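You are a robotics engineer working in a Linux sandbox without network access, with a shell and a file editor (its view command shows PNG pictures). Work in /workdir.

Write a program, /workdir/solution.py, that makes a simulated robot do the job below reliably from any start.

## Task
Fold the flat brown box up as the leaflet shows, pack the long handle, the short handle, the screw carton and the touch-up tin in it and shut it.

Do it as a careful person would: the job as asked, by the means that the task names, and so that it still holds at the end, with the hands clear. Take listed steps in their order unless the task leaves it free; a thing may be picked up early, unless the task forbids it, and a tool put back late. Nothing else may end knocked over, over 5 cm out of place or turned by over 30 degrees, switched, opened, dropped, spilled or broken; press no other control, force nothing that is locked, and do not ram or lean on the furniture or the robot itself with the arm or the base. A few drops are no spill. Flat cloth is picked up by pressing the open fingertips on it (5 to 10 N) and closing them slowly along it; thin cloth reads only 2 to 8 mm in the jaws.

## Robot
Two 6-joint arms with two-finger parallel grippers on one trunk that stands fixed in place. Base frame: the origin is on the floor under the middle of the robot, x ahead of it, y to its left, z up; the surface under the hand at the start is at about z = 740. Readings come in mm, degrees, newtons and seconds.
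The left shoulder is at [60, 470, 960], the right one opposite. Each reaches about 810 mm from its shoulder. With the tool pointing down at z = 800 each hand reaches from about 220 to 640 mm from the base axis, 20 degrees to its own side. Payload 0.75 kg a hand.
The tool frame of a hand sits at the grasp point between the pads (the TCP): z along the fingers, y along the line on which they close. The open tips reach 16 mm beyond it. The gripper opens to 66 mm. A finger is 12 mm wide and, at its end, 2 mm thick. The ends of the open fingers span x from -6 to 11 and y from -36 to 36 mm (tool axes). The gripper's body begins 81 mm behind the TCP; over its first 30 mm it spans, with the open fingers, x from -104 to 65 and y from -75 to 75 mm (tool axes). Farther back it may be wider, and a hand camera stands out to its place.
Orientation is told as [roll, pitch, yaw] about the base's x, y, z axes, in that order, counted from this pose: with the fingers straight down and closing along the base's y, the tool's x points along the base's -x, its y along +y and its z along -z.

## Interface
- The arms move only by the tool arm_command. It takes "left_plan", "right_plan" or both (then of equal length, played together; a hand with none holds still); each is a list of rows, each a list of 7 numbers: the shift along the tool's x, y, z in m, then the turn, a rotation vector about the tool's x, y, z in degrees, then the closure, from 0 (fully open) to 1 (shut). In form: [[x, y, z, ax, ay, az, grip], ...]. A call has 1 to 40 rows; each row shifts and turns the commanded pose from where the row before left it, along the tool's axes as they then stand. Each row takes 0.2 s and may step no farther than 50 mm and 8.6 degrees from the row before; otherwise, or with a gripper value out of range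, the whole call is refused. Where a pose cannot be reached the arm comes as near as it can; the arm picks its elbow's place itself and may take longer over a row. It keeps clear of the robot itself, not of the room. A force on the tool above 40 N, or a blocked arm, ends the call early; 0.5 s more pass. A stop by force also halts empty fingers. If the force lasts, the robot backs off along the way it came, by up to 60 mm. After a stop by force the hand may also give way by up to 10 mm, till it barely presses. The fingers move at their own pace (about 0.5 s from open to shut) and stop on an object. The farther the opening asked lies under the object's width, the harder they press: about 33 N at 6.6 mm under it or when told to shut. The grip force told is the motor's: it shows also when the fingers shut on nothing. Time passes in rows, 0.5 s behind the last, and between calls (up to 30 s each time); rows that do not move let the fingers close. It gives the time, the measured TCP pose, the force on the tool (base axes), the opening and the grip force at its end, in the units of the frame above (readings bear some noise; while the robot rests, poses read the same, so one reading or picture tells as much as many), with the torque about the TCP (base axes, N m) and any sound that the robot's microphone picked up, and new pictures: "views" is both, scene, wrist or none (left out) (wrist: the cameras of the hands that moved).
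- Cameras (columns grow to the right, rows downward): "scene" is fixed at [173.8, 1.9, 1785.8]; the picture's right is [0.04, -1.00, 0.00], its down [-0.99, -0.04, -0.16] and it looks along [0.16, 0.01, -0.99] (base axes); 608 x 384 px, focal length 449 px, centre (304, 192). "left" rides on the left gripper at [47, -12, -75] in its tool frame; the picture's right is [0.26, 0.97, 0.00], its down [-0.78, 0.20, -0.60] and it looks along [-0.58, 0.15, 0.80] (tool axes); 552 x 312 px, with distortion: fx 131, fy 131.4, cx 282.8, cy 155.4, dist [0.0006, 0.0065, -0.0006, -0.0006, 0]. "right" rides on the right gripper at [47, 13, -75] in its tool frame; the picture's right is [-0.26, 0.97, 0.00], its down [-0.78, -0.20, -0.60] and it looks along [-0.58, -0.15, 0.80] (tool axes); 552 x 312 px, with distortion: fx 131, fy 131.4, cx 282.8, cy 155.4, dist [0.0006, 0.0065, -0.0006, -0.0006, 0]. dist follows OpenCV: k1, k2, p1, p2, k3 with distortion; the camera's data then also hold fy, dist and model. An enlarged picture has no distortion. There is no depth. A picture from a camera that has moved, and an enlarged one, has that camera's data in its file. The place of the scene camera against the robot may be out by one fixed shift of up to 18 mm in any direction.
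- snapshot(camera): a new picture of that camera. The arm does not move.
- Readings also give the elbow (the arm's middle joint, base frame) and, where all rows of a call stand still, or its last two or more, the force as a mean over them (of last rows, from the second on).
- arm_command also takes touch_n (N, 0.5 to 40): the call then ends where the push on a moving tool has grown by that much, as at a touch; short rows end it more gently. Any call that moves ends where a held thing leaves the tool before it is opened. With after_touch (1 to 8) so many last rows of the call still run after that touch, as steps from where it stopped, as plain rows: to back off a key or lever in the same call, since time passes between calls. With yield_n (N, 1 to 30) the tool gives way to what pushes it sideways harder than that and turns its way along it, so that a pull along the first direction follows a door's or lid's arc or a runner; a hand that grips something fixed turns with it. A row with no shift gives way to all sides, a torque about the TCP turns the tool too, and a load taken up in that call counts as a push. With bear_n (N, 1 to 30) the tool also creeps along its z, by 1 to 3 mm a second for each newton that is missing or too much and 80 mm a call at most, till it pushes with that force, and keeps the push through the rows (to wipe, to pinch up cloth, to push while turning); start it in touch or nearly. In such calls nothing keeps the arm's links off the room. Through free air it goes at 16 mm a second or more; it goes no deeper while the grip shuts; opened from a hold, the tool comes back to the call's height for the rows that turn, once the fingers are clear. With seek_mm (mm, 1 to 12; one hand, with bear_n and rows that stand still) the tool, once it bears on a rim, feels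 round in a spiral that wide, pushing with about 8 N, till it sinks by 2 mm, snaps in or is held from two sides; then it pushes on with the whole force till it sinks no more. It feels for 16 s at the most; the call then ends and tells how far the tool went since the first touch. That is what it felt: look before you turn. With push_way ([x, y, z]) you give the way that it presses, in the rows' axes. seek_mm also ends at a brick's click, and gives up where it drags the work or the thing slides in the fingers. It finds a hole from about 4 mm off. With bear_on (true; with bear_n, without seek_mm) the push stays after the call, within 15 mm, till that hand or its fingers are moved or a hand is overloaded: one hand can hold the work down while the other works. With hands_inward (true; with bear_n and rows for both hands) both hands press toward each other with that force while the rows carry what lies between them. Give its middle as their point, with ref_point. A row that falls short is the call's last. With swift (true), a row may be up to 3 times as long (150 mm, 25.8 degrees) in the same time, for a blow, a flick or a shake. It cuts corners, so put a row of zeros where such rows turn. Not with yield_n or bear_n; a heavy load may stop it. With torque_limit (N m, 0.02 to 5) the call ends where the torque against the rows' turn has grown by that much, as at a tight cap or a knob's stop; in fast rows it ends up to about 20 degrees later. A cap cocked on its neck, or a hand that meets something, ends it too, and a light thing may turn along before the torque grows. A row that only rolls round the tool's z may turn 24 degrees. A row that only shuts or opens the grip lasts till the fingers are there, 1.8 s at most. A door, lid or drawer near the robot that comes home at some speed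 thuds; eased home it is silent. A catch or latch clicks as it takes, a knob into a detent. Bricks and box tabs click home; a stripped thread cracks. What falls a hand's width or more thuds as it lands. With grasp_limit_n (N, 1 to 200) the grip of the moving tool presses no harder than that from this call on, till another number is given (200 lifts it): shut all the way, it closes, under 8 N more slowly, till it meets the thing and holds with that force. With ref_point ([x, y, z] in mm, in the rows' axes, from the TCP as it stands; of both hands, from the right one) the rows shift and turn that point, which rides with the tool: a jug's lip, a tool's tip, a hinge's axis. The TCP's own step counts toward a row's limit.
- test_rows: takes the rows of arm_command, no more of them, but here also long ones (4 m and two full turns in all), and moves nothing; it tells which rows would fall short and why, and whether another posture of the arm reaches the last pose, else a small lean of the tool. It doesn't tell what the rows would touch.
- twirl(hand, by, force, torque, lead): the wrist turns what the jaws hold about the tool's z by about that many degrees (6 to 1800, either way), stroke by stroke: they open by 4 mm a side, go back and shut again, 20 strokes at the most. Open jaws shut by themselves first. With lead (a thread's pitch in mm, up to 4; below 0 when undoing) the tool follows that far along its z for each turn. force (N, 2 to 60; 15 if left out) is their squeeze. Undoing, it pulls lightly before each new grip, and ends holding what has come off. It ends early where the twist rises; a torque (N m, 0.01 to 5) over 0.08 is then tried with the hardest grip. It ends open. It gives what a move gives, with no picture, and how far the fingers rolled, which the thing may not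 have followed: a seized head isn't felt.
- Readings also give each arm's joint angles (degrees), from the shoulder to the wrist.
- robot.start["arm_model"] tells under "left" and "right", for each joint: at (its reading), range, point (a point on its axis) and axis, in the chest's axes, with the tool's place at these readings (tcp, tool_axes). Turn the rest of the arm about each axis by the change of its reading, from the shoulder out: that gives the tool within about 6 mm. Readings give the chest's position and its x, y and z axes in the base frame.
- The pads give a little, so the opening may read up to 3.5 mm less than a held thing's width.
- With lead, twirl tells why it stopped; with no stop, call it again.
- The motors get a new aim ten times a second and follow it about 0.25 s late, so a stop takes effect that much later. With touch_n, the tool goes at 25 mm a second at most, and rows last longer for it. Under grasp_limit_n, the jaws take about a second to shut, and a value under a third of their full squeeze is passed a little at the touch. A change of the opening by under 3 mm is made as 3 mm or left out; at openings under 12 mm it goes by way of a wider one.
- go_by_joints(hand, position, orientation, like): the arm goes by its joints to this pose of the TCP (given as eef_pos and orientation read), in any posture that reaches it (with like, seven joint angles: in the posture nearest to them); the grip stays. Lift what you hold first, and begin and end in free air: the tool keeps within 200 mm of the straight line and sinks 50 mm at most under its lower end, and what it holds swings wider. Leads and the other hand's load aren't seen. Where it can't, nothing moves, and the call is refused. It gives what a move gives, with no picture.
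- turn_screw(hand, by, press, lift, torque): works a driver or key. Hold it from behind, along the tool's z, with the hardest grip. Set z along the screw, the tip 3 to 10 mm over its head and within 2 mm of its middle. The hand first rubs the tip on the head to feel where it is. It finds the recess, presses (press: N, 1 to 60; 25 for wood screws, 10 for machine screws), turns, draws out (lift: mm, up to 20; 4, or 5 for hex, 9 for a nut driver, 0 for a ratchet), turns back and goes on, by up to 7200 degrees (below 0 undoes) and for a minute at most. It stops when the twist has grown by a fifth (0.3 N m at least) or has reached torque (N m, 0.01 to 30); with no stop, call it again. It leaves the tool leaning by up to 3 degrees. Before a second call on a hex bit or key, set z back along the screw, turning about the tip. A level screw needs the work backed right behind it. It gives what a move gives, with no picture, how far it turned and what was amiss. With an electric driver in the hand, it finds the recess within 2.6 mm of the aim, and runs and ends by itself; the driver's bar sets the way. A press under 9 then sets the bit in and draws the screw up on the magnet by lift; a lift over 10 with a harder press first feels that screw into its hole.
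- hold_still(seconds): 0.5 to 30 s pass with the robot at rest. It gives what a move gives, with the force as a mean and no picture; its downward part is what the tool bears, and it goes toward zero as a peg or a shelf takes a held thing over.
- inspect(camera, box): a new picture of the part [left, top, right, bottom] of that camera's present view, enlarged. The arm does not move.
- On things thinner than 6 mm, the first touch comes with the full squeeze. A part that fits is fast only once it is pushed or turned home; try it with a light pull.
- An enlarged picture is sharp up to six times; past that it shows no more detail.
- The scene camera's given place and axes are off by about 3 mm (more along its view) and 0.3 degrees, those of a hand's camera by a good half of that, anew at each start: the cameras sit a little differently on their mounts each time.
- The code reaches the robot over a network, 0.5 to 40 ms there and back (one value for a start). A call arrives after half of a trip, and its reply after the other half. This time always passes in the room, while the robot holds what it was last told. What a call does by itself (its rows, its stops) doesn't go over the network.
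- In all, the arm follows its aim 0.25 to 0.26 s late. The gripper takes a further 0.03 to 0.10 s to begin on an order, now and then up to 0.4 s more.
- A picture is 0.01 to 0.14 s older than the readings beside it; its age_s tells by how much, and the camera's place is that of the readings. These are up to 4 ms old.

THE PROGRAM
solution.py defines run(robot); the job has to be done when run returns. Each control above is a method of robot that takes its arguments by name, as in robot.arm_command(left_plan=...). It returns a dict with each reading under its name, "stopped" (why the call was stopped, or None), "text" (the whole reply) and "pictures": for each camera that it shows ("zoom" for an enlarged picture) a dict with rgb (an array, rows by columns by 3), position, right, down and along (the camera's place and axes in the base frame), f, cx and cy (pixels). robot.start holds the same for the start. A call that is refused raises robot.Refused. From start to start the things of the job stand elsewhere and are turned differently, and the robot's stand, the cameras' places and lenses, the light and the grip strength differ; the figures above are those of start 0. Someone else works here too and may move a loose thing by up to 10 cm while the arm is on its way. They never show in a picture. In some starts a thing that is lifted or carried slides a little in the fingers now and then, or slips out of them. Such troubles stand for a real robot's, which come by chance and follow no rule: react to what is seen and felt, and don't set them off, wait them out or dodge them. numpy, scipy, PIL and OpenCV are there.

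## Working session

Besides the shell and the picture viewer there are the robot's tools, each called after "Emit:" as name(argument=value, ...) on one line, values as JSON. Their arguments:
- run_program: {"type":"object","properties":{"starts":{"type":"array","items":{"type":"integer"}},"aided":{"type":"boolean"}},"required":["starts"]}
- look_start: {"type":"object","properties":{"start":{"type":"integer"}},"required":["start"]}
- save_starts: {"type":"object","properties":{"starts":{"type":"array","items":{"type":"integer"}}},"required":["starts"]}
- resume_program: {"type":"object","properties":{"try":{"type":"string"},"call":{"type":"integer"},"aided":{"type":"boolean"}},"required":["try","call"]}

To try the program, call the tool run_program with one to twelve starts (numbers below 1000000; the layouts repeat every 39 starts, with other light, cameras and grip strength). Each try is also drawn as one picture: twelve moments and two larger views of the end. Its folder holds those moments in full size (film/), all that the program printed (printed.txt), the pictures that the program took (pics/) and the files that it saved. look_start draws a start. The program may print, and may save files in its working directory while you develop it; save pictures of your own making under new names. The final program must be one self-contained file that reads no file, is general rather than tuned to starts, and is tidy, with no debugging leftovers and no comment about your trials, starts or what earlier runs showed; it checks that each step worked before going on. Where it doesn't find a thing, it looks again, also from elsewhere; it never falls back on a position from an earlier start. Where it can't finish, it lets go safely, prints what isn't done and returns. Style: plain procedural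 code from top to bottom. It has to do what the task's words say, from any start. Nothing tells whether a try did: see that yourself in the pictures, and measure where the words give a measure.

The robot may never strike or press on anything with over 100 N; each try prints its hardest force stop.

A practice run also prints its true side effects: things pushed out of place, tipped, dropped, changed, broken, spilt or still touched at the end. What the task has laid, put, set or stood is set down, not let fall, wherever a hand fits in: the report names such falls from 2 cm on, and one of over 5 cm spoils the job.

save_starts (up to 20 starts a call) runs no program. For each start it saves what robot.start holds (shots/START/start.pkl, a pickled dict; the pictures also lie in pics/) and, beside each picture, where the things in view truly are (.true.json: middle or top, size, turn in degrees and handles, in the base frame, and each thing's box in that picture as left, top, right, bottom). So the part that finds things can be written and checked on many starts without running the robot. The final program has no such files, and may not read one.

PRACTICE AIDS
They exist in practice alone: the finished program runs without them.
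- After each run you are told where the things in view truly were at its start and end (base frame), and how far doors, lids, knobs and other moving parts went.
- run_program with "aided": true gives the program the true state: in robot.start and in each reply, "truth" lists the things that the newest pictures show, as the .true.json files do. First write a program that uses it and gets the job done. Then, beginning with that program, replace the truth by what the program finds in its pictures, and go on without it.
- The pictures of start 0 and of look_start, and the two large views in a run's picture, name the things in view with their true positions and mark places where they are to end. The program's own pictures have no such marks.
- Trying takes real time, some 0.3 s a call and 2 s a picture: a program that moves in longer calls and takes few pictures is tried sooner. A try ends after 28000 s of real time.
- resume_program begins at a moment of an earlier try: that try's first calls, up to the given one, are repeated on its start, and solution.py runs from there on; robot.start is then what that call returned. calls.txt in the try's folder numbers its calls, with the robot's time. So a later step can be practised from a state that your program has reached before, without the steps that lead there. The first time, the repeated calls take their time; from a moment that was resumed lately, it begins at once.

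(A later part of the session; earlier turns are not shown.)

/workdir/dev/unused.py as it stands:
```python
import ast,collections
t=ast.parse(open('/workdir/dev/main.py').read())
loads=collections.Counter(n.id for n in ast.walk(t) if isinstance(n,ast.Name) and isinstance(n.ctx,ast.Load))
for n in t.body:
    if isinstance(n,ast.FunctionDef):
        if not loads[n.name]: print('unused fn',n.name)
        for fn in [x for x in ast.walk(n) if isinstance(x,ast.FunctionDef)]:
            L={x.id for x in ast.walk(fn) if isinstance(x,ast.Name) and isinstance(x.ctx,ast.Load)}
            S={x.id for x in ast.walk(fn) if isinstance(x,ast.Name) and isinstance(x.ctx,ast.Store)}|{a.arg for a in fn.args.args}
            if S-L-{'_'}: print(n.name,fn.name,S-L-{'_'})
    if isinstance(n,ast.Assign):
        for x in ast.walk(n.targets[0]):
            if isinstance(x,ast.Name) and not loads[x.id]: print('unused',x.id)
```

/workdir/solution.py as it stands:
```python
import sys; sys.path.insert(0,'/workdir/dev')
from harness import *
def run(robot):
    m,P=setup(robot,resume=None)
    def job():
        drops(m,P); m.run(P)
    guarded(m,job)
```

```bash
cd /workdir; sed -n 1520,1749p dev/main.py
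```

```text
def on_lid(back, lid, distance, height):
    """The point (u = 0) at this distance from the lid's hinge and height over its inner face's plane."""
    (back_c, back_s), (c, s) = cos_sin(back), cos_sin(back + lid)
    return np.array([0, 91.5 + 48 * back_c + distance * c - height * s, 1.5 + 48 * back_s + distance * s + height * c])


def crease_lid():
    """Lift the lid by a wing, so that it stays high enough for a finger to get under it."""
    def wing(angle, gap=0, away=0):
        point = on_lid(.85 * angle, .15 * angle, 95, 18 + away) + [-95, 0, 0]
        return across('left', point, 5, 25 - .7 * angle, gap=gap)

    take_front_wall()
    go([wing(0, 40, 70), wing(0, 40), wing(0, 40)], step=15)
    go([wing(0)] * 9, [front_wall_grip(0, push=(0, 0, -6))], grasp_limit_n=15)
    go([wing(angle) for angle in [*np.linspace(0, 78, 14)[1:], *[78] * 12]], step=12)
    go([wing(65), wing(50), wing(38), wing(32, 30), wing(32, 30), wing(32, 30, 60)], step=12, grasp_limit_n=200)
    leave_front_wall()
    box['angles']['back wall'] = 22


def raise_lid():
    """Get a finger behind the lid, push the back wall upright and bend the lid over until it hangs above the tray."""
    def behind(back, lid, distance, away=0):
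        point = on_lid(back, lid, distance, -1.5 - away)
        return along([0, point[1], max(point[2], 50)], np.interp(back + lid, [30, 90, 150], [72, 42, 50]))

    back, lid = box['angles']['back wall'], box['angles']['lid']
    take_front_wall()
    go([along([0, 360, 220], 30, gap=0), behind(back, lid, 225, 35), behind(back, lid, 148, 25)], step=20)
    go([behind(back + (90 - back) * share, lid + 10 * share, np.interp(share, [.4, 1], [148, 95]))
        for share in np.linspace(0, 1, 11)], [front_wall_grip(0, push=(0, 0, -6))], step=10)
    go(right=[front_wall_grip(40), front_wall_grip(40), front_wall_grip(40, 40), along([0, -130, 70], -25, gap=40),
              along([0, -104, 12], -35), along([0, -97, 12], -35)], step=15)
    go([behind(90, angle, 85) for angle in np.linspace(min(lid + 12, 60), 60, 9)], step=8)
    if lag_of('left')[2] > 15:
        raise Trouble('the lid does not go down')


def tuck_flap():
    """With one right finger on the lid and the other pushing the flap in, shut the lid; the left backs the box."""
    def jaws(ajar, inward, gap, tilt, against=0, press=0, rise=0):
        return along(on_lid(90, 90 - ajar, 172.2 - inward, -1.5) + [0, 0, rise], tilt, 1, gap, (0, against, -press))

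    def backing(away, z=38, against=0):
        return along([0, 94 + away, z], 25, push=(0, -against, 0))

    go(right=[along([0, -125, 20], -30), along([0, -125, 150], -10, gap=66), jaws(32, 28, 66, -4, rise=22),
              jaws(32, 28, 66, -4, rise=3), jaws(23, 28, 66, -4)], step=12)
    go([along([0, 45, 125], 45), backing(14, 90), backing(14), backing(2), backing(0)], step=12)
    go(right=[jaws(18, 28, 66, -4)], step=5)
    force = 7
    go([backing(0, against=force)], [jaws(18, 46, 44, -4, force)] * 2, step=3, rubbing=True)
    force = np.clip(force - lag_of('right')[1], 2, 14)
    go([backing(0, against=force)], [jaws(18, 46, 44, -4, force)] * 3 + [jaws(8, 46, 44, -14, force, 2)] * 4,
       step=3, rubbing=True)
    go([backing(0, against=1)], [jaws(7, 46, 66, -6, 0, 3)] * 2, step=3, rubbing=True)
    go([backing(0, against=3)], [jaws(0, 46, 66, 0, 0, press) for press in (3, 10, 16) for _ in range(3)],
       step=5, rubbing=True)
    go([backing(6)], [jaws(0, 46, 66, 0), jaws(0, 46, 66, 0, rise=15)], step=5, rubbing=True)
    go([backing(15, 90), backing(60, 160)], [jaws(0, 46, 66, 0, rise=70)], rubbing=True)


def shut_lid():
    raise_lid()
    tuck_flap()
    box['angles'].update({'back wall': 90, 'lid': 90, 'flap': 88, 'near wing': 90, 'far wing': 90})


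# ---------------------------------------------------------------- the job

def attempt(action, arguments=(), changed=()):
    """Do something to the box, come clear of it whatever happens and look at it. Tells if the moves ran through."""
    smooth = True
    try:
        action(*arguments)
    except Trouble as trouble:
        print(f'{action.__name__}: {trouble}')
        state['trunk'] += 7 * (str(trouble) == TRUNK)
        smooth = False
        let_go()
    look_at_box(*changed)
    return smooth


def bring_box():
    """Slide the box to a place that suits the present work, unless it is seen to lie well enough."""
    work = state['work']
    for slack in (17, 27, 40):
        goal = work_place(work)
        if drawback(box['place'], work) < drawback(goal, work) + slack:
            return
        attempt(carry_tray if box['angles']['front wall'] > LATCHED else slide_blank, [goal])


def fold(panel, least, action, *arguments, carrying=()):
    """Repeat an action until the panel is seen to stand at this angle or more; carrying names others that it bends."""
    for _ in range(6):
        if box['angles'][panel] < least:
            bring_box()
            attempt(action, arguments, [panel, *carrying])
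    if box['angles'][panel] < least:
        raise Trouble(f'the {panel} stays at {box["angles"][panel]:.0f} degrees')


def raise_panel(s, kind):
    """Crease a side or a wing unless it is well on its way, and fold it over. A mere crease hardly shows."""
    panel = f'{END[s]} {kind}'
    if box['angles'][panel] < 48:
        smooth = attempt(*((crease_near_side, []) if panel == 'near side' else (crease_sideways, [s, kind])), [panel])
        if not smooth and box['angles'][panel] < 10:
            return
        bring_box()
    fold_over(s, kind)


def begin(robot):
    state.clear()
    state.update(robot=robot, reply=robot.start, scene=told_pose(robot.start['pictures']['scene']), adrift=False,
                 clicks=0, balks=0, work='near side', trunk=256)
    box.update(place=np.zeros(3), angles=dict.fromkeys(PANELS, 0.0))
    packed.clear()
    for hand in SIDE:
        position, rotation = forward(hand, read_joints(hand))
        axes, eye = told_pose(robot.start['pictures'][hand])
        arms[hand] = {'offsets': np.zeros(6), 'gap': 66,
                      'camera axes': rotation.T @ axes, 'camera': (eye - position) @ rotation}
        come_to_rest(hand, read_joints(hand), (position, rotation))


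def get_ready():
    for hand, s in SIDE.items():
        swing(hand, np.array([300, s * 450, 1000.0]), rot(z=-s * 90) @ DOWN)
    if not any(calibrate(higher) for higher in (40, 0, 20)):
        raise Trouble('the cameras could not be calibrated on the flat box')
    survey()
    places = [work_place(work) + [0, 80 * (work == 'tray'), 0] for work in NEEDS]
    clear_the_way(swept([box['place'], places[0]]) | swept(places))
    look_at_box()
    bring_box()
    if not calibrate():
        calibrate()
    look_at_box()


def fold_sides():
    for s, end in END.items():
        state['work'] = f'{end} side'
        fold(f'{end} side', 74, raise_panel, s, 'side')


def fold_ears():
    """Fold each ear in, and once more if it is seen to stick out when all are done."""
    state['work'] = 'ears'
    for first_round in (True, False):
        for which in ('front', 'back'):
            for s, end in END.items():
                if first_round:
                    box['angles'][f'{end} {which} ear'] = 0
                fold(f'{end} {which} ear', 45, fold_ear, s, which)


def latch_front():
    """Roll the front wall over unless it is seen to stand, and press it home. Handling can make it spring open."""
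    fold('front wall', LATCHED, roll_front, carrying=('wall top', 'inner wall'))
    box['angles'].update(ROLLED)
    attempt(seat_front)


def fold_front():
    fold('front wall', 12, crease_front)
    latch_front()
    for s in END:
        attempt(pinch_back_ear, [s])


def fold_wings():
    state['work'] = 'tray'
    for s, end in END.items():
        fold(f'{end} wing', 80, raise_panel, s, 'wing')


def fold_lid_flap():
    latch_front()
    fold('flap', 45, fold_flap)
    latch_front()


def pack_parts():
    """Pack the parts one by one, until each is seen in its slot. One that slips is taken up again where it fell."""
    survey()
    for _ in range(3):
        if len(packed) < len(PARTS):
            for name in PARTS:
                for _ in range(4):
                    if name not in packed and parts[name] is not None:
                        bring_box()
                        shift_part(name, footprint(box_at(box['place'], box['angles']), 45), into_box=True)
            survey()
    missing = [name for name, place in parts.items() if name not in packed and (place is None or not in_tray(place))]
    if missing:
        raise Trouble('could not pack the ' + ' and the '.join(missing))


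def shut_box():
    for _ in range(5):
        bring_box()
        creased = box['angles']['back wall'] + box['angles']['lid'] > 14
        attempt(shut_lid if creased else crease_lid, [], ['back wall', 'lid'])
        if box['angles']['back wall'] + box['angles']['lid'] > 168:
            return
    raise Trouble('the lid does not stay shut')


JOB = (('getting the flat box into place', get_ready), ('folding the sides up', fold_sides),
       ('folding the ears in', fold_ears), ('rolling the front wall over', fold_front),
       ('folding the wings up', fold_wings), ('folding the flap up', fold_lid_flap),
       ('packing the parts', pack_parts), ('shutting the lid', shut_box))


def run(robot):
    begin(robot)
    for number, (_, stage) in enumerate(JOB):
        try:
            stage()
        except (Trouble, robot.Refused) as trouble:
            let_go()
            print(f'Stopped: {trouble}. Not done: ' + ', '.join(task for task, _ in JOB[number:]) + '.')
            return
    print('The box is folded, packed and shut.')
```

```bash
cd /workdir; python3 dev/unused.py; cp dev/main.py solution.py; cp dev/main.py fallback_095.py; cp -r src src_ctx13; python3 -c "import ast;ast.parse(open('solution.py').read())"; cat dev/sum.py
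```

```text
unused fn run
"compact summary of runs: python3 dev/sum.py 062 [start]"
import sys,glob,re
for d in sorted(glob.glob(f'/workdir/runs/{sys.argv[1]}_start{sys.argv[2] if len(sys.argv)>2 else "*"}'),key=lambda d:int(d.split('start')[1])):
    print('==',d.split('/')[-1]); last=''; out=[]
    KEY={'crease_near_side':'nS','fold_over':'nS fS nW fW','tip_up':'','crease_sideways':'nS fS nW fW','fold_ear':'nfe ffe nbe fbe','pinch_back_ear':'nS fS nbe fbe','crease_front':'F','roll_front':'F T I','fold_flap':'P','seat_front':'T','crease_lid':'B L','tuck_flap':'B L P nW fW','raise_lid':'B L P'}
    prev={}
    for l in open(d+'/out.txt'):
        l=l.rstrip()
        if l.startswith('#!'):
            l=re.sub(r' \(the readings.*|; the commanded.*','',l); out.append('\n  '+l[:230]+'\n ')
        elif l.startswith('#'):
            w=l.split()
            if w[2]=='look_at_box':
                a={k:(t,e) for k,t,e in re.findall(r'(\w+?)(-?\d+)/(-?\d+)',l)}
                keys=KEY.get(last,'').split()
                s=' '.join(f'{k}{t}/{e}' for k,(t,e) in a.items() if k in keys and prev.get(k)!=t); prev.update({k:t for k,(t,e) in a.items() if k in keys})
                p=re.search(r'\[(\S+) (\S+) (\S+)\]',l); sure=float(w[-1])
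                pl=f'@{float(p[1]):.0f},{float(p[2]):.0f},{float(p[3]):.0f}' if last in('slide_blank','carry_tray','roll_front','tuck_flap','seat_front') or last=='fold_over' else ''
                out.append(f'{w[1]}:{last[:10]} {s}{pl}'+(f' sure{sure}' if sure<.88 else '')+';'); last=''
            elif w[2]=='calibrate': out.append(f'{w[1]}:cal {w[4]} '+(re.search(r'err\[.*?\]',l) or [''])[0]+';')
            elif w[2]=='find_blank': out.append('blank'+' '.join(w[4:7])+' '+w[-1]+';')
            else:
                t=' '.join(w[4:]); t=re.sub(r'\[\d+ -?\d+\]err','',t) if w[2]!='survey' or any('survey' in o for o in out) else t
                out.append(f'{w[1]}:{w[2][-6:] if w[2]=="survey" else ""} {t};')
        else:
            w=l.split()
            if len(w)>1 and w[1] not in('stand_back','swing','let_go'): last=w[1]
    print(' ',' '.join(out))
```

Emit:
run_program(starts=[211,212,213,214,215,216,217,218,219,220])

```text
start 211: the program ran to its end; ended at 1058 s after 783 calls; force stops 0; side effects: none; picture: runs/095_start211/film.png
truly, at the start (base frame, mm): flat brown box middle [434.0, 152.0, 741.0], turned -10.0 degrees; long handle middle [465.0, -144.0, 748.0], turned -118.0 degrees; flat brown box inside top [435.0, 154.0, 743.0], turned -10.0 degrees; short handle middle [222.0, -222.0, 748.0], turned -90.0 degrees; screw carton middle [366.0, -347.0, 750.0], turned -125.0 degrees; touch-up tin middle [563.0, -167.0, 751.0], turned 94.0 degrees; flat brown box left front ear middle [290.0, 59.0, 741.0], turned to -0.0 degrees (shut 90.0, open 0.0); flat brown box left side middle [311.0, 175.0, 741.0], turned to 0.0 degrees (shut 90.0, open 0.0); flat brown box front wall middle [414.0, 38.0, 741.0], turned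 to -0.0 degrees (shut 90.0, open 0.0); flat brown box wall top middle [409.0, 11.0, 741.0], turned to -0.0 degrees (shut 90.0, open 0.0); flat brown box inner wall middle [404.0, -15.0, 741.0], turned to 0.0 degrees (shut 90.0, open 0.0); flat brown box left back ear middle [331.0, 288.0, 741.0], turned to 0.0 degrees (shut 90.0, open 0.0); packed carton middle [715.0, -352.0, 890.0], turned -95.0 degrees; flat brown box right front ear middle [537.0, 15.0, 741.0], turned to -0.0 degrees (shut 90.0, open 0.0); flat brown box back wall middle [455.0, 266.0, 741.0], turned to -0.0 degrees (shut 90.0, open 0.0); flat brown box right side middle [558.0, 130.0, 741.0], turned to 0.0 degrees (shut 90.0, open 0.0)
truly, at the end (base frame, mm): flat brown box middle [395.0, -68.0, 741.0], turned -3.0 degrees; long handle middle [397.0, -16.0, 751.0], turned 178.0 degrees; flat brown box inside top [395.0, -66.0, 743.0], turned -3.0 degrees; flat brown box wall top middle [390.0, -156.0, 790.0], turned to 87.1 degrees (shut 90.0, open 0.0); flat brown box front wall middle [390.0, -159.0, 766.0], turned to 89.4 degrees (shut 90.0, open 0.0); flat brown box lid flap middle [391.0, -148.0, 770.0], turned to 87.7 degrees (shut 90.0, open 0.0); flat brown box inner wall middle [391.0, -152.0, 766.0], turned to 92.0 degrees (shut 90.0, open 0.0); flat brown box lid middle [395.0, -61.0, 789.0], turned to 92.1 degrees (shut 90.0, open 0.0); flat brown box right lid wing middle [489.0, -69.0, 771.0], turned to 98.1 degrees (shut 90.0, open 0.0); flat brown box right side middle [496.0, -73.0, 766.0], turned to 89.6 degrees (shut 90.0, open 0.0); flat brown box left lid wing middle [299.0, -59.0, 771.0], turned to 93.4 degrees (shut 90.0, open 0.0); flat brown box left side middle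 [294.0, -63.0, 766.0], turned to 91.5 degrees (shut 90.0, open 0.0); flat brown box back wall middle [400.0, 25.0, 766.0], turned to 88.0 degrees (shut 90.0, open 0.0); flat brown box left back ear middle [325.0, 21.0, 765.0], turned to 96.4 degrees (shut 90.0, open 0.0); flat brown box right back ear middle [474.0, 14.0, 766.0], turned to 94.4 degrees (shut 90.0, open 0.0); packed carton middle [715.0, -352.0, 890.0], turned -95.0 degrees
truly, parts that move: flat brown box left front ear turns from 90 (shut) to 0 (open) degrees: -0 at the start, -27 to 153.7 on the way, 89.6 at the end; flat brown box left side turns from 90 (shut) to 0 (open) degrees: 0 at the start, 0 to 148.1 on the way, 91.5 at the end; flat brown box front wall turns from 90 (shut) to 0 (open) degrees: -0 at the start, -0 to 90.6 on the way, 89.4 at the end; flat brown box wall top turns from 90 (shut) to 0 (open) degrees: -0 at the start, -0 to 97.7 on the way, 87.1 at the end; flat brown box inner wall turns from 90 (shut) to 0 (open) degrees: 0 at the start, 0 to 108.8 on the way, 92 at the end; flat brown box left back ear turns from 90 (shut) to 0 (open) degrees: 0 at the start, -27.3 to 172 on the way, 96.4 at the end; flat brown box right front ear turns from 90 (shut) to 0 (open) degrees: -0 at the start, -21.9 to 148.4 on the way, 89.6 at the end; flat brown box back wall turns from 90 (shut) to 0 (open) degrees: -0 at the start, -5.4 to 90.7 on the way, 88 at the end
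The box is folded, packed and shut.

start 212: the program ran to its end; ended at 444 s after 200 calls; force stops 0; side effects: none; picture: runs/095_start212/film.png
truly, at the start (base frame, mm): flat brown box middle [486.0, 228.0, 741.0], turned 14.0 degrees; long handle middle [484.0, -58.0, 748.0], turned 147.0 degrees; flat brown box inside top [485.0, 230.0, 743.0], turned 14.0 degrees; short handle middle [324.0, -216.0, 748.0], turned -40.0 degrees; screw carton middle [550.0, -249.0, 750.0], turned -170.0 degrees; touch-up tin middle [423.0, -240.0, 751.0], turned -53.0 degrees; flat brown box left front ear middle [391.0, 84.0, 741.0], turned to -0.0 degrees (shut 90.0, open 0.0); flat brown box left side middle [363.0, 198.0, 741.0], turned to 0.0 degrees (shut 90.0, open 0.0); flat brown box front wall middle [513.0, 115.0, 741.0], turned to -0.0 degrees (shut 90.0, open 0.0); flat brown box wall top middle [519.0, 89.0, 741.0], turned to -0.0 degrees (shut 90.0, open 0.0); flat brown box inner wall middle [525.0, 63.0, 741.0], turned to 0.0 degrees (shut 90.0, open 0.0); flat brown box left back ear middle [337.0, 311.0, 741.0], turned to 0.0 degrees (shut 90.0, open 0.0); flat brown box back wall middle [459.0, 340.0, 741.0], turned to -0.0 degrees (shut 90.0, open 0.0); flat brown box right front ear middle [635.0, 143.0, 741.0], turned to -0.0 degrees (shut 90.0, open 0.0); flat brown box right side middle [608.0, 257.0, 741.0], turned to 0.0 degrees (shut 90.0, open 0.0); flat brown box right back ear middle [581.0, 369.0, 741.0], turned to 0.0 degrees (shut 90.0, open 0.0)
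truly, at the end (base frame, mm): flat brown box middle [396.0, 42.0, 742.0], turned -5.0 degrees; long handle middle [291.0, -314.0, 748.0], turned -90.0 degrees; flat brown box inside top [396.0, 44.0, 743.0], turned -5.0 degrees; short handle middle [363.0, -256.0, 748.0], turned -91.0 degrees; screw carton middle [550.0, -249.0, 750.0], turned -170.0 degrees; touch-up tin middle [423.0, -240.0, 751.0], turned -53.0 degrees; flat brown box lid middle [415.0, 268.0, 742.0], turned to -0.0 degrees (shut 90.0, open 0.0); flat brown box inner wall middle [382.0, -127.0, 742.0], turned to -0.0 degrees (shut 90.0, open 0.0); flat brown box wall top middle [384.0, -100.0, 742.0], turned to 0.1 degrees (shut 90.0, open 0.0); flat brown box front wall middle [386.0, -73.0, 742.0], turned to 0.1 degrees (shut 90.0, open 0.0); flat brown box left lid wing middle [300.0, 281.0, 742.0], turned to 1.2 degrees (shut 90.0, open 0.0); flat brown box left front ear middle [274.0, -63.0, 766.0], turned to -24.5 degrees (shut 90.0, open 0.0); flat brown box left back ear middle [294.0, 164.0, 766.0], turned to -24.8 degrees (shut 90.0, open 0.0); flat brown box lid flap middle [424.0, 373.0, 742.0], turned to 0.1 degrees (shut 90.0, open 0.0); flat brown box back wall middle [406.0, 158.0, 742.0], turned to 0.0 degrees (shut 90.0, open 0.0); flat brown box right lid wing middle [531.0, 261.0, 742.0], turned to 0.4 degrees (shut 90.0, open 0.0)
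truly, parts that move: flat brown box left front ear turns from 90 (shut) to 0 (open) degrees: -0 at the start, -53.2 to -0 on the way, -24.5 at the end; flat brown box left side turns from 90 (shut) to 0 (open) degrees: 0 at the start, 0 to 155.4 on the way, 91.5 at the end; flat brown box front wall turns from 90 (shut) to 0 (open) degrees: -0 at the start, -0 to 2.7 on the way, 0.1 at the end; flat brown box wall top turns from 90 (shut) to 0 (open) degrees: -0 at the start, -0 to 0.1 on the way, 0.1 at the end; flat brown box inner wall turns from 90 (shut) to 0 (open) degrees: 0 at the start, 0 to 0 on the way, -0 at the end; flat brown box left back ear turns from 90 (shut) to 0 (open) degrees: 0 at the start, -53.6 to 0.7 on the way, -24.8 at the end; flat brown box back wall turns from 90 (shut) to 0 (open) degrees: -0 at the start, -0 to 14.6 on the way, 0 at the end; flat brown box right front ear turns from 90 (shut) to 0 (open) degrees: -0 at the start, -0 to 0.2 on the way, 0.2 at the end
Stopped: the near side stays at 64 degrees. Not done: folding the sides up, folding the ears in, rolling the front wall over, folding the wings up, folding the flap up, packing the parts, shutting the lid.

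start 213: the program ran to its end; ended at 1181 s after 509 calls; force stops 0; side effects: none; picture: runs/095_start213/film.png
truly, at the start (base frame, mm): flat brown box middle [304.0, 153.0, 741.0], turned -11.0 degrees; long handle middle [267.0, -125.0, 748.0], turned 8.0 degrees; flat brown box inside top [304.0, 155.0, 743.0], turned -11.0 degrees; short handle middle [291.0, -326.0, 748.0], turned 33.0 degrees; screw carton middle [489.0, -243.0, 750.0], turned 50.0 degrees; touch-up tin middle [490.0, -171.0, 751.0], turned -97.0 degrees; flat brown box front wall middle [283.0, 40.0, 741.0], turned to -0.0 degrees (shut 90.0, open 0.0); flat brown box right front ear middle [406.0, 14.0, 741.0], turned to -0.0 degrees (shut 90.0, open 0.0); flat brown box wall top middle [277.0, 13.0, 741.0], turned to -0.0 degrees (shut 90.0, open 0.0); packed carton middle [715.0, -352.0, 890.0], turned -95.0 degrees; flat brown box right side middle [428.0, 130.0, 741.0], turned to 0.0 degrees (shut 90.0, open 0.0); flat brown box inner wall middle [272.0, -14.0, 741.0], turned to 0.0 degrees (shut 90.0, open 0.0); flat brown box left side middle [181.0, 177.0, 741.0], turned to 0.0 degrees (shut 90.0, open 0.0); flat brown box back wall middle [326.0, 267.0, 741.0], turned to -0.0 degrees (shut 90.0, open 0.0); packed carton middle [715.0, -360.0, 790.0], turned -86.0 degrees; flat brown box right back ear middle [449.0, 243.0, 741.0], turned to 0.0 degrees (shut 90.0, open 0.0)
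truly, at the end (base frame, mm): flat brown box middle [398.0, -52.0, 741.0], turned 4.0 degrees; flat brown box inside top [397.0, -50.0, 743.0], turned 4.0 degrees; flat brown box wall top middle [403.0, -140.0, 790.0], turned to 87.3 degrees (shut 90.0, open 0.0); flat brown box front wall middle [403.0, -144.0, 766.0], turned to 89.4 degrees (shut 90.0, open 0.0); flat brown box lid flap middle [403.0, -132.0, 770.0], turned to 87.7 degrees (shut 90.0, open 0.0); flat brown box inner wall middle [403.0, -137.0, 766.0], turned to 91.9 degrees (shut 90.0, open 0.0); flat brown box right front ear middle [475.0, -136.0, 766.0], turned to 89.6 degrees (shut 90.0, open 0.0); flat brown box lid middle [397.0, -45.0, 790.0], turned to 92.0 degrees (shut 90.0, open 0.0); flat brown box left lid wing middle [302.0, -55.0, 771.0], turned to 93.1 degrees (shut 90.0, open 0.0); flat brown box left side middle [297.0, -58.0, 766.0], turned to 91.5 degrees (shut 90.0, open 0.0); flat brown box right lid wing middle [492.0, -43.0, 771.0], turned to 97.9 degrees (shut 90.0, open 0.0); flat brown box right side middle [499.0, -46.0, 766.0], turned to 89.6 degrees (shut 90.0, open 0.0); leaflet middle [627.0, 139.0, 873.0], turned -82.0 degrees; flat brown box back wall middle [392.0, 40.0, 766.0], turned to 87.9 degrees (shut 90.0, open 0.0); flat brown box right back ear middle [467.0, 39.0, 766.0], turned to 93.7 degrees (shut 90.0, open 0.0); flat brown box left back ear middle [318.0, 29.0, 765.0], turned to 95.7 degrees (shut 90.0, open 0.0)
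truly, parts that move: flat brown box front wall turns from 90 (shut) to 0 (open) degrees: -0 at the start, -0 to 90.6 on the way, 89.4 at the end; flat brown box right front ear turns from 90 (shut) to 0 (open) degrees: -0 at the start, -19.9 to 149.9 on the way, 89.6 at the end; flat brown box wall top turns from 90 (shut) to 0 (open) degrees: -0 at the start, -0 to 97.4 on the way, 87.3 at the end; flat brown box right side turns from 90 (shut) to 0 (open) degrees: 0 at the start, 0 to 145.4 on the way, 89.6 at the end; flat brown box inner wall turns from 90 (shut) to 0 (open) degrees: 0 at the start, 0 to 109.5 on the way, 91.9 at the end; flat brown box left side turns from 90 (shut) to 0 (open) degrees: 0 at the start, 0 to 148.9 on the way, 91.5 at the end; flat brown box back wall turns from 90 (shut) to 0 (open) degrees: -0 at the start, -4.9 to 90.7 on the way, 87.9 at the end; flat brown box right back ear turns from 90 (shut) to 0 (open) degrees: 0 at the start, -20.2 to 172 on the way, 93.7 at the end
Moving the long handle: the jaws did not close on the long handle
The box is folded, packed and shut.

start 214: the program ran to its end; ended at 1032 s after 430 calls; force stops 0; side effects: none; picture: runs/095_start214/film.png
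truly, at the start (base frame, mm): flat brown box middle [360.0, 66.0, 741.0], turned -2.0 degrees; long handle middle [601.0, -190.0, 748.0], turned -168.0 degrees; flat brown box inside top [360.0, 68.0, 743.0], turned -2.0 degrees; short handle middle [395.0, -193.0, 748.0], turned -166.0 degrees; screw carton middle [295.0, -248.0, 750.0], turned -154.0 degrees; touch-up tin middle [477.0, -105.0, 751.0], turned 5.0 degrees; flat brown box back wall middle [364.0, 182.0, 741.0], turned to -0.0 degrees (shut 90.0, open 0.0); flat brown box left side middle [234.0, 71.0, 741.0], turned to 0.0 degrees (shut 90.0, open 0.0); flat brown box left back ear middle [238.0, 186.0, 741.0], turned to 0.0 degrees (shut 90.0, open 0.0); flat brown box front wall middle [356.0, -49.0, 741.0], turned to -0.0 degrees (shut 90.0, open 0.0); flat brown box right side middle [485.0, 62.0, 741.0], turned to 0.0 degrees (shut 90.0, open 0.0); flat brown box right back ear middle [489.0, 177.0, 741.0], turned to 0.0 degrees (shut 90.0, open 0.0); flat brown box wall top middle [355.0, -77.0, 741.0], turned to -0.0 degrees (shut 90.0, open 0.0); flat brown box left front ear middle [230.0, -47.0, 741.0], turned to -0.0 degrees (shut 90.0, open 0.0); flat brown box inner wall middle [354.0, -104.0, 741.0], turned to 0.0 degrees (shut 90.0, open 0.0); flat brown box lid middle [367.0, 293.0, 741.0], turned to 0.0 degrees (shut 90.0, open 0.0)
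truly, at the end (base frame, mm): flat brown box middle [398.0, -65.0, 741.0], turned -4.0 degrees; flat brown box inside top [398.0, -63.0, 743.0], turned -4.0 degrees; short handle middle [371.0, -60.0, 751.0], turned -4.0 degrees; touch-up tin middle [454.0, -90.0, 754.0], turned 84.0 degrees; flat brown box wall top middle [391.0, -153.0, 790.0], turned to 88.0 degrees (shut 90.0, open 0.0); flat brown box front wall middle [391.0, -157.0, 766.0], turned to 89.4 degrees (shut 90.0, open 0.0); flat brown box lid flap middle [392.0, -145.0, 769.0], turned to 87.4 degrees (shut 90.0, open 0.0); flat brown box inner wall middle [391.0, -150.0, 766.0], turned to 91.2 degrees (shut 90.0, open 0.0); flat brown box lid middle [398.0, -58.0, 789.0], turned to 92.3 degrees (shut 90.0, open 0.0); flat brown box right lid wing middle [492.0, -68.0, 771.0], turned to 97.9 degrees (shut 90.0, open 0.0); flat brown box right side middle [499.0, -72.0, 766.0], turned to 89.7 degrees (shut 90.0, open 0.0); flat brown box left lid wing middle [302.0, -55.0, 770.0], turned to 93.2 degrees (shut 90.0, open 0.0); flat brown box left side middle [297.0, -58.0, 766.0], turned to 91.5 degrees (shut 90.0, open 0.0); flat brown box back wall middle [404.0, 27.0, 766.0], turned to 87.9 degrees (shut 90.0, open 0.0); flat brown box left back ear middle [330.0, 26.0, 765.0], turned to 94.7 degrees (shut 90.0, open 0.0); flat brown box right back ear middle [478.0, 16.0, 766.0], turned to 93.7 degrees (shut 90.0, open 0.0)
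truly, parts that move: flat brown box back wall turns from 90 (shut) to 0 (open) degrees: -0 at the start, -2.3 to 90.8 on the way, 87.9 at the end; flat brown box left side turns from 90 (shut) to 0 (open) degrees: 0 at the start, 0 to 148.2 on the way, 91.5 at the end; flat brown box left back ear turns from 90 (shut) to 0 (open) degrees: 0 at the start, -27.6 to 172 on the way, 94.7 at the end; flat brown box front wall turns from 90 (shut) to 0 (open) degrees: -0 at the start, -0.1 to 90.6 on the way, 89.4 at the end; flat brown box right side turns from 90 (shut) to 0 (open) degrees: 0 at the start, 0 to 144.5 on the way, 89.7 at the end; flat brown box right back ear turns from 90 (shut) to 0 (open) degrees: 0 at the start, -22.4 to 172 on the way, 93.7 at the end; flat brown box wall top turns from 90 (shut) to 0 (open) degrees: -0 at the start, -0 to 96.6 on the way, 88 at the end; flat brown box left front ear turns from 90 (shut) to 0 (open) degrees: -0 at the start, -27.3 to 155.5 on the way, 89.6 at the end
The box is folded, packed and shut.

start 215: the program ran to its end; ended at 1050 s after 428 calls; force stops 0; side effects: none; picture: runs/095_start215/film.png
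truly, at the start (base frame, mm): flat brown box middle [440.0, 95.0, 741.0], turned 10.0 degrees; long handle middle [456.0, -206.0, 748.0], turned -5.0 degrees; flat brown box inside top [440.0, 97.0, 743.0], turned 10.0 degrees; short handle middle [382.0, -304.0, 748.0], turned 21.0 degrees; screw carton middle [636.0, -275.0, 750.0], turned 71.0 degrees; touch-up tin middle [528.0, -325.0, 751.0], turned -154.0 degrees; flat brown box left side middle [316.0, 74.0, 741.0], turned to 0.0 degrees (shut 90.0, open 0.0); flat brown box left front ear middle [336.0, -42.0, 741.0], turned to -0.0 degrees (shut 90.0, open 0.0); flat brown box front wall middle [460.0, -19.0, 741.0], turned to -0.0 degrees (shut 90.0, open 0.0); flat brown box left back ear middle [297.0, 187.0, 741.0], turned to 0.0 degrees (shut 90.0, open 0.0); flat brown box wall top middle [464.0, -46.0, 741.0], turned to -0.0 degrees (shut 90.0, open 0.0); flat brown box back wall middle [421.0, 209.0, 741.0], turned to -0.0 degrees (shut 90.0, open 0.0); flat brown box inner wall middle [469.0, -73.0, 741.0], turned to 0.0 degrees (shut 90.0, open 0.0); flat brown box right side middle [564.0, 116.0, 741.0], turned to 0.0 degrees (shut 90.0, open 0.0); flat brown box right front ear middle [584.0, 0.0, 741.0], turned to -0.0 degrees (shut 90.0, open 0.0); flat brown box left lid wing middle [287.0, 302.0, 741.0], turned to 0.0 degrees (shut 90.0, open 0.0)
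truly, at the end (base frame, mm): flat brown box middle [418.0, -59.0, 741.0], turned -3.0 degrees; flat brown box inside top [418.0, -57.0, 743.0], turned -3.0 degrees; flat brown box wall top middle [413.0, -147.0, 790.0], turned to 86.6 degrees (shut 90.0, open 0.0); flat brown box front wall middle [413.0, -150.0, 766.0], turned to 89.4 degrees (shut 90.0, open 0.0); flat brown box lid flap middle [413.0, -139.0, 769.0], turned to 87.5 degrees (shut 90.0, open 0.0); flat brown box inner wall middle [413.0, -143.0, 766.0], turned to 92.5 degrees (shut 90.0, open 0.0); flat brown box right front ear middle [485.0, -151.0, 766.0], turned to 89.6 degrees (shut 90.0, open 0.0); flat brown box lid middle [418.0, -52.0, 789.0], turned to 92.3 degrees (shut 90.0, open 0.0); flat brown box right lid wing middle [512.0, -60.0, 770.0], turned to 98.2 degrees (shut 90.0, open 0.0); flat brown box left lid wing middle [322.0, -50.0, 770.0], turned to 93.4 degrees (shut 90.0, open 0.0); flat brown box right side middle [520.0, -64.0, 766.0], turned to 89.6 degrees (shut 90.0, open 0.0); flat brown box left side middle [317.0, -53.0, 766.0], turned to 91.4 degrees (shut 90.0, open 0.0); flat brown box back wall middle [423.0, 34.0, 766.0], turned to 88.0 degrees (shut 90.0, open 0.0); flat brown box left back ear middle [349.0, 31.0, 765.0], turned to 96.4 degrees (shut 90.0, open 0.0); flat brown box right back ear middle [498.0, 23.0, 766.0], turned to 94.7 degrees (shut 90.0, open 0.0); leaflet middle [750.0, 1.0, 873.0], turned -100.0 degrees
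truly, parts that move: flat brown box left side turns from 90 (shut) to 0 (open) degrees: 0 at the start, 0 to 148 on the way, 91.4 at the end; flat brown box left front ear turns from 90 (shut) to 0 (open) degrees: -0 at the start, -27.1 to 156 on the way, 89.6 at the end; flat brown box front wall turns from 90 (shut) to 0 (open) degrees: -0 at the start, -0 to 90.6 on the way, 89.4 at the end; flat brown box left back ear turns from 90 (shut) to 0 (open) degrees: 0 at the start, -27.4 to 172 on the way, 96.4 at the end; flat brown box wall top turns from 90 (shut) to 0 (open) degrees: -0 at the start, -0 to 97.8 on the way, 86.6 at the end; flat brown box back wall turns from 90 (shut) to 0 (open) degrees: -0 at the start, -6 to 90.7 on the way, 88 at the end; flat brown box inner wall turns from 90 (shut) to 0 (open) degrees: 0 at the start, 0 to 109.8 on the way, 92.5 at the end; flat brown box right side turns from 90 (shut) to 0 (open) degrees: 0 at the start, 0 to 149 on the way, 89.6 at the end
The box is folded, packed and shut.

start 216: the program ran to its end; ended at 1104 s after 454 calls; force stops 0; side effects: none; picture: runs/095_start216/film.png
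truly, at the start (base frame, mm): flat brown box middle [433.0, 96.0, 741.0], turned -2.0 degrees; long handle middle [468.0, -127.0, 748.0], turned 0.0 degrees; flat brown box inside top [433.0, 98.0, 743.0], turned -2.0 degrees; short handle middle [387.0, -237.0, 748.0], turned 69.0 degrees; screw carton middle [608.0, -85.0, 750.0], turned -164.0 degrees; touch-up tin middle [466.0, -256.0, 751.0], turned -13.0 degrees; flat brown box left side middle [308.0, 101.0, 741.0], turned to 0.0 degrees (shut 90.0, open 0.0); flat brown box left front ear middle [303.0, -17.0, 741.0], turned to -0.0 degrees (shut 90.0, open 0.0); flat brown box front wall middle [429.0, -20.0, 741.0], turned to -0.0 degrees (shut 90.0, open 0.0); flat brown box wall top middle [428.0, -47.0, 741.0], turned to -0.0 degrees (shut 90.0, open 0.0); flat brown box left back ear middle [312.0, 216.0, 741.0], turned to 0.0 degrees (shut 90.0, open 0.0); flat brown box inner wall middle [427.0, -74.0, 741.0], turned to 0.0 degrees (shut 90.0, open 0.0); flat brown box back wall middle [438.0, 211.0, 741.0], turned to -0.0 degrees (shut 90.0, open 0.0); flat brown box right side middle [559.0, 91.0, 741.0], turned to 0.0 degrees (shut 90.0, open 0.0); flat brown box right front ear middle [554.0, -26.0, 741.0], turned to -0.0 degrees (shut 90.0, open 0.0); flat brown box right back ear middle [563.0, 206.0, 741.0], turned to 0.0 degrees (shut 90.0, open 0.0)
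truly, at the end (base frame, mm): flat brown box middle [417.0, -65.0, 741.0], turned -3.0 degrees; flat brown box inside top [417.0, -63.0, 743.0], turned -3.0 degrees; flat brown box wall top middle [413.0, -153.0, 790.0], turned to 84.2 degrees (shut 90.0, open 0.0); flat brown box front wall middle [413.0, -156.0, 766.0], turned to 89.4 degrees (shut 90.0, open 0.0); flat brown box inner wall middle [413.0, -149.0, 767.0], turned to 94.9 degrees (shut 90.0, open 0.0); flat brown box lid flap middle [413.0, -145.0, 768.0], turned to 87.2 degrees (shut 90.0, open 0.0); flat brown box lid middle [417.0, -58.0, 789.0], turned to 92.6 degrees (shut 90.0, open 0.0); flat brown box right lid wing middle [511.0, -65.0, 770.0], turned to 98.0 degrees (shut 90.0, open 0.0); flat brown box right side middle [518.0, -69.0, 766.0], turned to 89.6 degrees (shut 90.0, open 0.0); flat brown box left lid wing middle [321.0, -57.0, 770.0], turned to 93.4 degrees (shut 90.0, open 0.0); flat brown box left side middle [316.0, -60.0, 766.0], turned to 91.1 degrees (shut 90.0, open 0.0); flat brown box back wall middle [421.0, 28.0, 766.0], turned to 88.0 degrees (shut 90.0, open 0.0); flat brown box left back ear middle [347.0, 24.0, 765.0], turned to 95.3 degrees (shut 90.0, open 0.0); flat brown box right back ear middle [495.0, 18.0, 766.0], turned to 93.9 degrees (shut 90.0, open 0.0); leaflet middle [805.0, 102.0, 873.0], turned -94.0 degrees
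truly, parts that move: flat brown box left side turns from 90 (shut) to 0 (open) degrees: 0 at the start, 0 to 148.1 on the way, 91.1 at the end; flat brown box left front ear turns from 90 (shut) to 0 (open) degrees: -0 at the start, -27.2 to 157.2 on the way, 89.6 at the end; flat brown box front wall turns from 90 (shut) to 0 (open) degrees: -0 at the start, -0 to 90.6 on the way, 89.4 at the end; flat brown box wall top turns from 90 (shut) to 0 (open) degrees: -0 at the start, -0 to 95.4 on the way, 84.2 at the end; flat brown box left back ear turns from 90 (shut) to 0 (open) degrees: 0 at the start, -27.5 to 172 on the way, 95.3 at the end; flat brown box inner wall turns from 90 (shut) to 0 (open) degrees: 0 at the start, 0 to 110 on the way, 94.9 at the end; flat brown box back wall turns from 90 (shut) to 0 (open) degrees: -0 at the start, -6.9 to 90.7 on the way, 88 at the end; flat brown box right side turns from 90 (shut) to 0 (open) degrees: 0 at the start, 0 to 145.5 on the way, 89.6 at the end
The box is folded, packed and shut.

start 217: the program ran to its end; ended at 1099 s after 457 calls; force stops 0; side effects: none; picture: runs/095_start217/film.png
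truly, at the start (base frame, mm): flat brown box middle [398.0, 113.0, 741.0], turned -11.0 degrees; long handle middle [334.0, -201.0, 748.0], turned 12.0 degrees; flat brown box inside top [399.0, 114.0, 743.0], turned -11.0 degrees; short handle middle [373.0, -352.0, 748.0], turned 112.0 degrees; screw carton middle [521.0, -135.0, 750.0], turned 172.0 degrees; touch-up tin middle [475.0, -231.0, 751.0], turned 43.0 degrees; flat brown box left front ear middle [253.0, 20.0, 741.0], turned to -0.0 degrees (shut 90.0, open 0.0); flat brown box front wall middle [377.0, -1.0, 741.0], turned to -0.0 degrees (shut 90.0, open 0.0); flat brown box left side middle [275.0, 136.0, 741.0], turned to 0.0 degrees (shut 90.0, open 0.0); flat brown box wall top middle [372.0, -28.0, 741.0], turned to -0.0 degrees (shut 90.0, open 0.0); flat brown box inner wall middle [367.0, -55.0, 741.0], turned to 0.0 degrees (shut 90.0, open 0.0); flat brown box left back ear middle [296.0, 249.0, 741.0], turned to 0.0 degrees (shut 90.0, open 0.0); flat brown box right front ear middle [500.0, -26.0, 741.0], turned to -0.0 degrees (shut 90.0, open 0.0); flat brown box back wall middle [420.0, 226.0, 741.0], turned to -0.0 degrees (shut 90.0, open 0.0); flat brown box right side middle [522.0, 89.0, 741.0], turned to 0.0 degrees (shut 90.0, open 0.0); flat brown box right back ear middle [543.0, 203.0, 741.0], turned to 0.0 degrees (shut 90.0, open 0.0)
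truly, at the end (base frame, mm): flat brown box middle [400.0, -62.0, 741.0], turned -2.0 degrees; flat brown box inside top [401.0, -60.0, 743.0], turned -2.0 degrees; touch-up tin middle [454.0, -87.0, 754.0], turned 45.0 degrees; flat brown box wall top middle [398.0, -151.0, 790.0], turned to 81.5 degrees (shut 90.0, open 0.0); flat brown box front wall middle [398.0, -154.0, 766.0], turned to 89.5 degrees (shut 90.0, open 0.0); flat brown box inner wall middle [398.0, -147.0, 767.0], turned to 97.5 degrees (shut 90.0, open 0.0); flat brown box lid flap middle [398.0, -143.0, 767.0], turned to 87.1 degrees (shut 90.0, open 0.0); flat brown box lid middle [401.0, -56.0, 788.0], turned to 92.7 degrees (shut 90.0, open 0.0); flat brown box right lid wing middle [495.0, -61.0, 770.0], turned to 97.9 degrees (shut 90.0, open 0.0); flat brown box right side middle [502.0, -65.0, 766.0], turned to 89.7 degrees (shut 90.0, open 0.0); flat brown box left lid wing middle [305.0, -56.0, 770.0], turned to 93.3 degrees (shut 90.0, open 0.0); flat brown box left side middle [300.0, -59.0, 766.0], turned to 91.5 degrees (shut 90.0, open 0.0); flat brown box back wall middle [403.0, 30.0, 766.0], turned to 88.1 degrees (shut 90.0, open 0.0); flat brown box left back ear middle [329.0, 25.0, 765.0], turned to 96.7 degrees (shut 90.0, open 0.0); flat brown box right back ear middle [478.0, 22.0, 766.0], turned to 94.9 degrees (shut 90.0, open 0.0); leaflet middle [696.0, 66.0, 873.0], turned -82.0 degrees
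truly, parts that move: flat brown box left front ear turns from 90 (shut) to 0 (open) degrees: -0 at the start, -24.5 to 156 on the way, 89.6 at the end; flat brown box front wall turns from 90 (shut) to 0 (open) degrees: -0 at the start, -0 to 90.6 on the way, 89.5 at the end; flat brown box left side turns from 90 (shut) to 0 (open) degrees: 0 at the start, 0 to 147.2 on the way, 91.5 at the end; flat brown box wall top turns from 90 (shut) to 0 (open) degrees: -0 at the start, -0 to 85.6 on the way, 81.5 at the end; flat brown box inner wall turns from 90 (shut) to 0 (open) degrees: 0 at the start, 0 to 110.2 on the way, 97.5 at the end; flat brown box left back ear turns from 90 (shut) to 0 (open) degrees: 0 at the start, -24.8 to 172 on the way, 96.7 at the end; flat brown box right front ear turns from 90 (shut) to 0 (open) degrees: -0 at the start, -20.4 to 149.4 on the way, 89.6 at the end; flat brown box back wall turns from 90 (shut) to 0 (open) degrees: -0 at the start, -0 to 90.8 on the way, 88.1 at the end
Moving the screw carton: the jaws did not close on the screw carton
The box is folded, packed and shut.

start 218: the program ran to its end; ended at 1122 s after 455 calls; force stops 0; side effects: none; picture: runs/095_start218/film.png
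truly, at the start (base frame, mm): flat brown box middle [442.0, 151.0, 741.0], turned -22.0 degrees; long handle middle [467.0, -85.0, 748.0], turned -171.0 degrees; flat brown box inside top [442.0, 152.0, 743.0], turned -22.0 degrees; short handle middle [529.0, -191.0, 748.0], turned -172.0 degrees; screw carton middle [611.0, -114.0, 750.0], turned 158.0 degrees; touch-up tin middle [436.0, -319.0, 751.0], turned -120.0 degrees; flat brown box left front ear middle [281.0, 89.0, 741.0], turned to -0.0 degrees (shut 90.0, open 0.0); flat brown box front wall middle [398.0, 43.0, 741.0], turned to -0.0 degrees (shut 90.0, open 0.0); flat brown box wall top middle [388.0, 18.0, 741.0], turned to -0.0 degrees (shut 90.0, open 0.0); flat brown box left side middle [325.0, 198.0, 741.0], turned to 0.0 degrees (shut 90.0, open 0.0); flat brown box inner wall middle [378.0, -7.0, 741.0], turned to 0.0 degrees (shut 90.0, open 0.0); flat brown box right front ear middle [514.0, -5.0, 741.0], turned to -0.0 degrees (shut 90.0, open 0.0); flat brown box left back ear middle [369.0, 304.0, 741.0], turned to 0.0 degrees (shut 90.0, open 0.0); flat brown box back wall middle [485.0, 258.0, 741.0], turned to -0.0 degrees (shut 90.0, open 0.0); flat brown box right side middle [558.0, 104.0, 741.0], turned to 0.0 degrees (shut 90.0, open 0.0); flat brown box right back ear middle [601.0, 211.0, 741.0], turned to 0.0 degrees (shut 90.0, open 0.0)
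truly, at the end (base frame, mm): flat brown box middle [422.0, -54.0, 741.0], turned -3.0 degrees; flat brown box inside top [422.0, -53.0, 743.0], turned -3.0 degrees; flat brown box wall top middle [418.0, -143.0, 790.0], turned to 83.6 degrees (shut 90.0, open 0.0); flat brown box front wall middle [417.0, -146.0, 766.0], turned to 89.4 degrees (shut 90.0, open 0.0); flat brown box lid flap middle [418.0, -135.0, 769.0], turned to 87.4 degrees (shut 90.0, open 0.0); flat brown box inner wall middle [418.0, -139.0, 767.0], turned to 95.5 degrees (shut 90.0, open 0.0); flat brown box right front ear middle [490.0, -146.0, 766.0], turned to 89.6 degrees (shut 90.0, open 0.0); flat brown box lid middle [422.0, -48.0, 789.0], turned to 92.4 degrees (shut 90.0, open 0.0); flat brown box right lid wing middle [516.0, -55.0, 770.0], turned to 97.9 degrees (shut 90.0, open 0.0); flat brown box left lid wing middle [326.0, -46.0, 770.0], turned to 93.2 degrees (shut 90.0, open 0.0); flat brown box right side middle [523.0, -59.0, 766.0], turned to 89.6 degrees (shut 90.0, open 0.0); flat brown box left side middle [321.0, -50.0, 766.0], turned to 91.5 degrees (shut 90.0, open 0.0); flat brown box back wall middle [426.0, 38.0, 766.0], turned to 88.0 degrees (shut 90.0, open 0.0); flat brown box left back ear middle [352.0, 34.0, 765.0], turned to 96.3 degrees (shut 90.0, open 0.0); flat brown box right back ear middle [500.0, 28.0, 766.0], turned to 94.4 degrees (shut 90.0, open 0.0); leaflet middle [772.0, 228.0, 873.0], turned -99.0 degrees
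truly, parts that move: flat brown box left front ear turns from 90 (shut) to 0 (open) degrees: -0 at the start, -25.6 to 156.8 on the way, 89.6 at the end; flat brown box front wall turns from 90 (shut) to 0 (open) degrees: -0 at the start, -0 to 90.6 on the way, 89.4 at the end; flat brown box wall top turns from 90 (shut) to 0 (open) degrees: -0 at the start, -0 to 87.1 on the way, 83.6 at the end; flat brown box left side turns from 90 (shut) to 0 (open) degrees: 0 at the start, 0 to 147.6 on the way, 91.5 at the end; flat brown box inner wall turns from 90 (shut) to 0 (open) degrees: 0 at the start, 0 to 111.1 on the way, 95.5 at the end; flat brown box right front ear turns from 90 (shut) to 0 (open) degrees: -0 at the start, -18.3 to 147.8 on the way, 89.6 at the end; flat brown box left back ear turns from 90 (shut) to 0 (open) degrees: 0 at the start, -25.9 to 172 on the way, 96.3 at the end; flat brown box back wall turns from 90 (shut) to 0 (open) degrees: -0 at the start, -3.3 to 90.7 on the way, 88 at the end
The box is folded, packed and shut.

start 219: the program ran to its end; ended at 1052 s after 440 calls; force stops 0; side effects: none; picture: runs/095_start219/film.png
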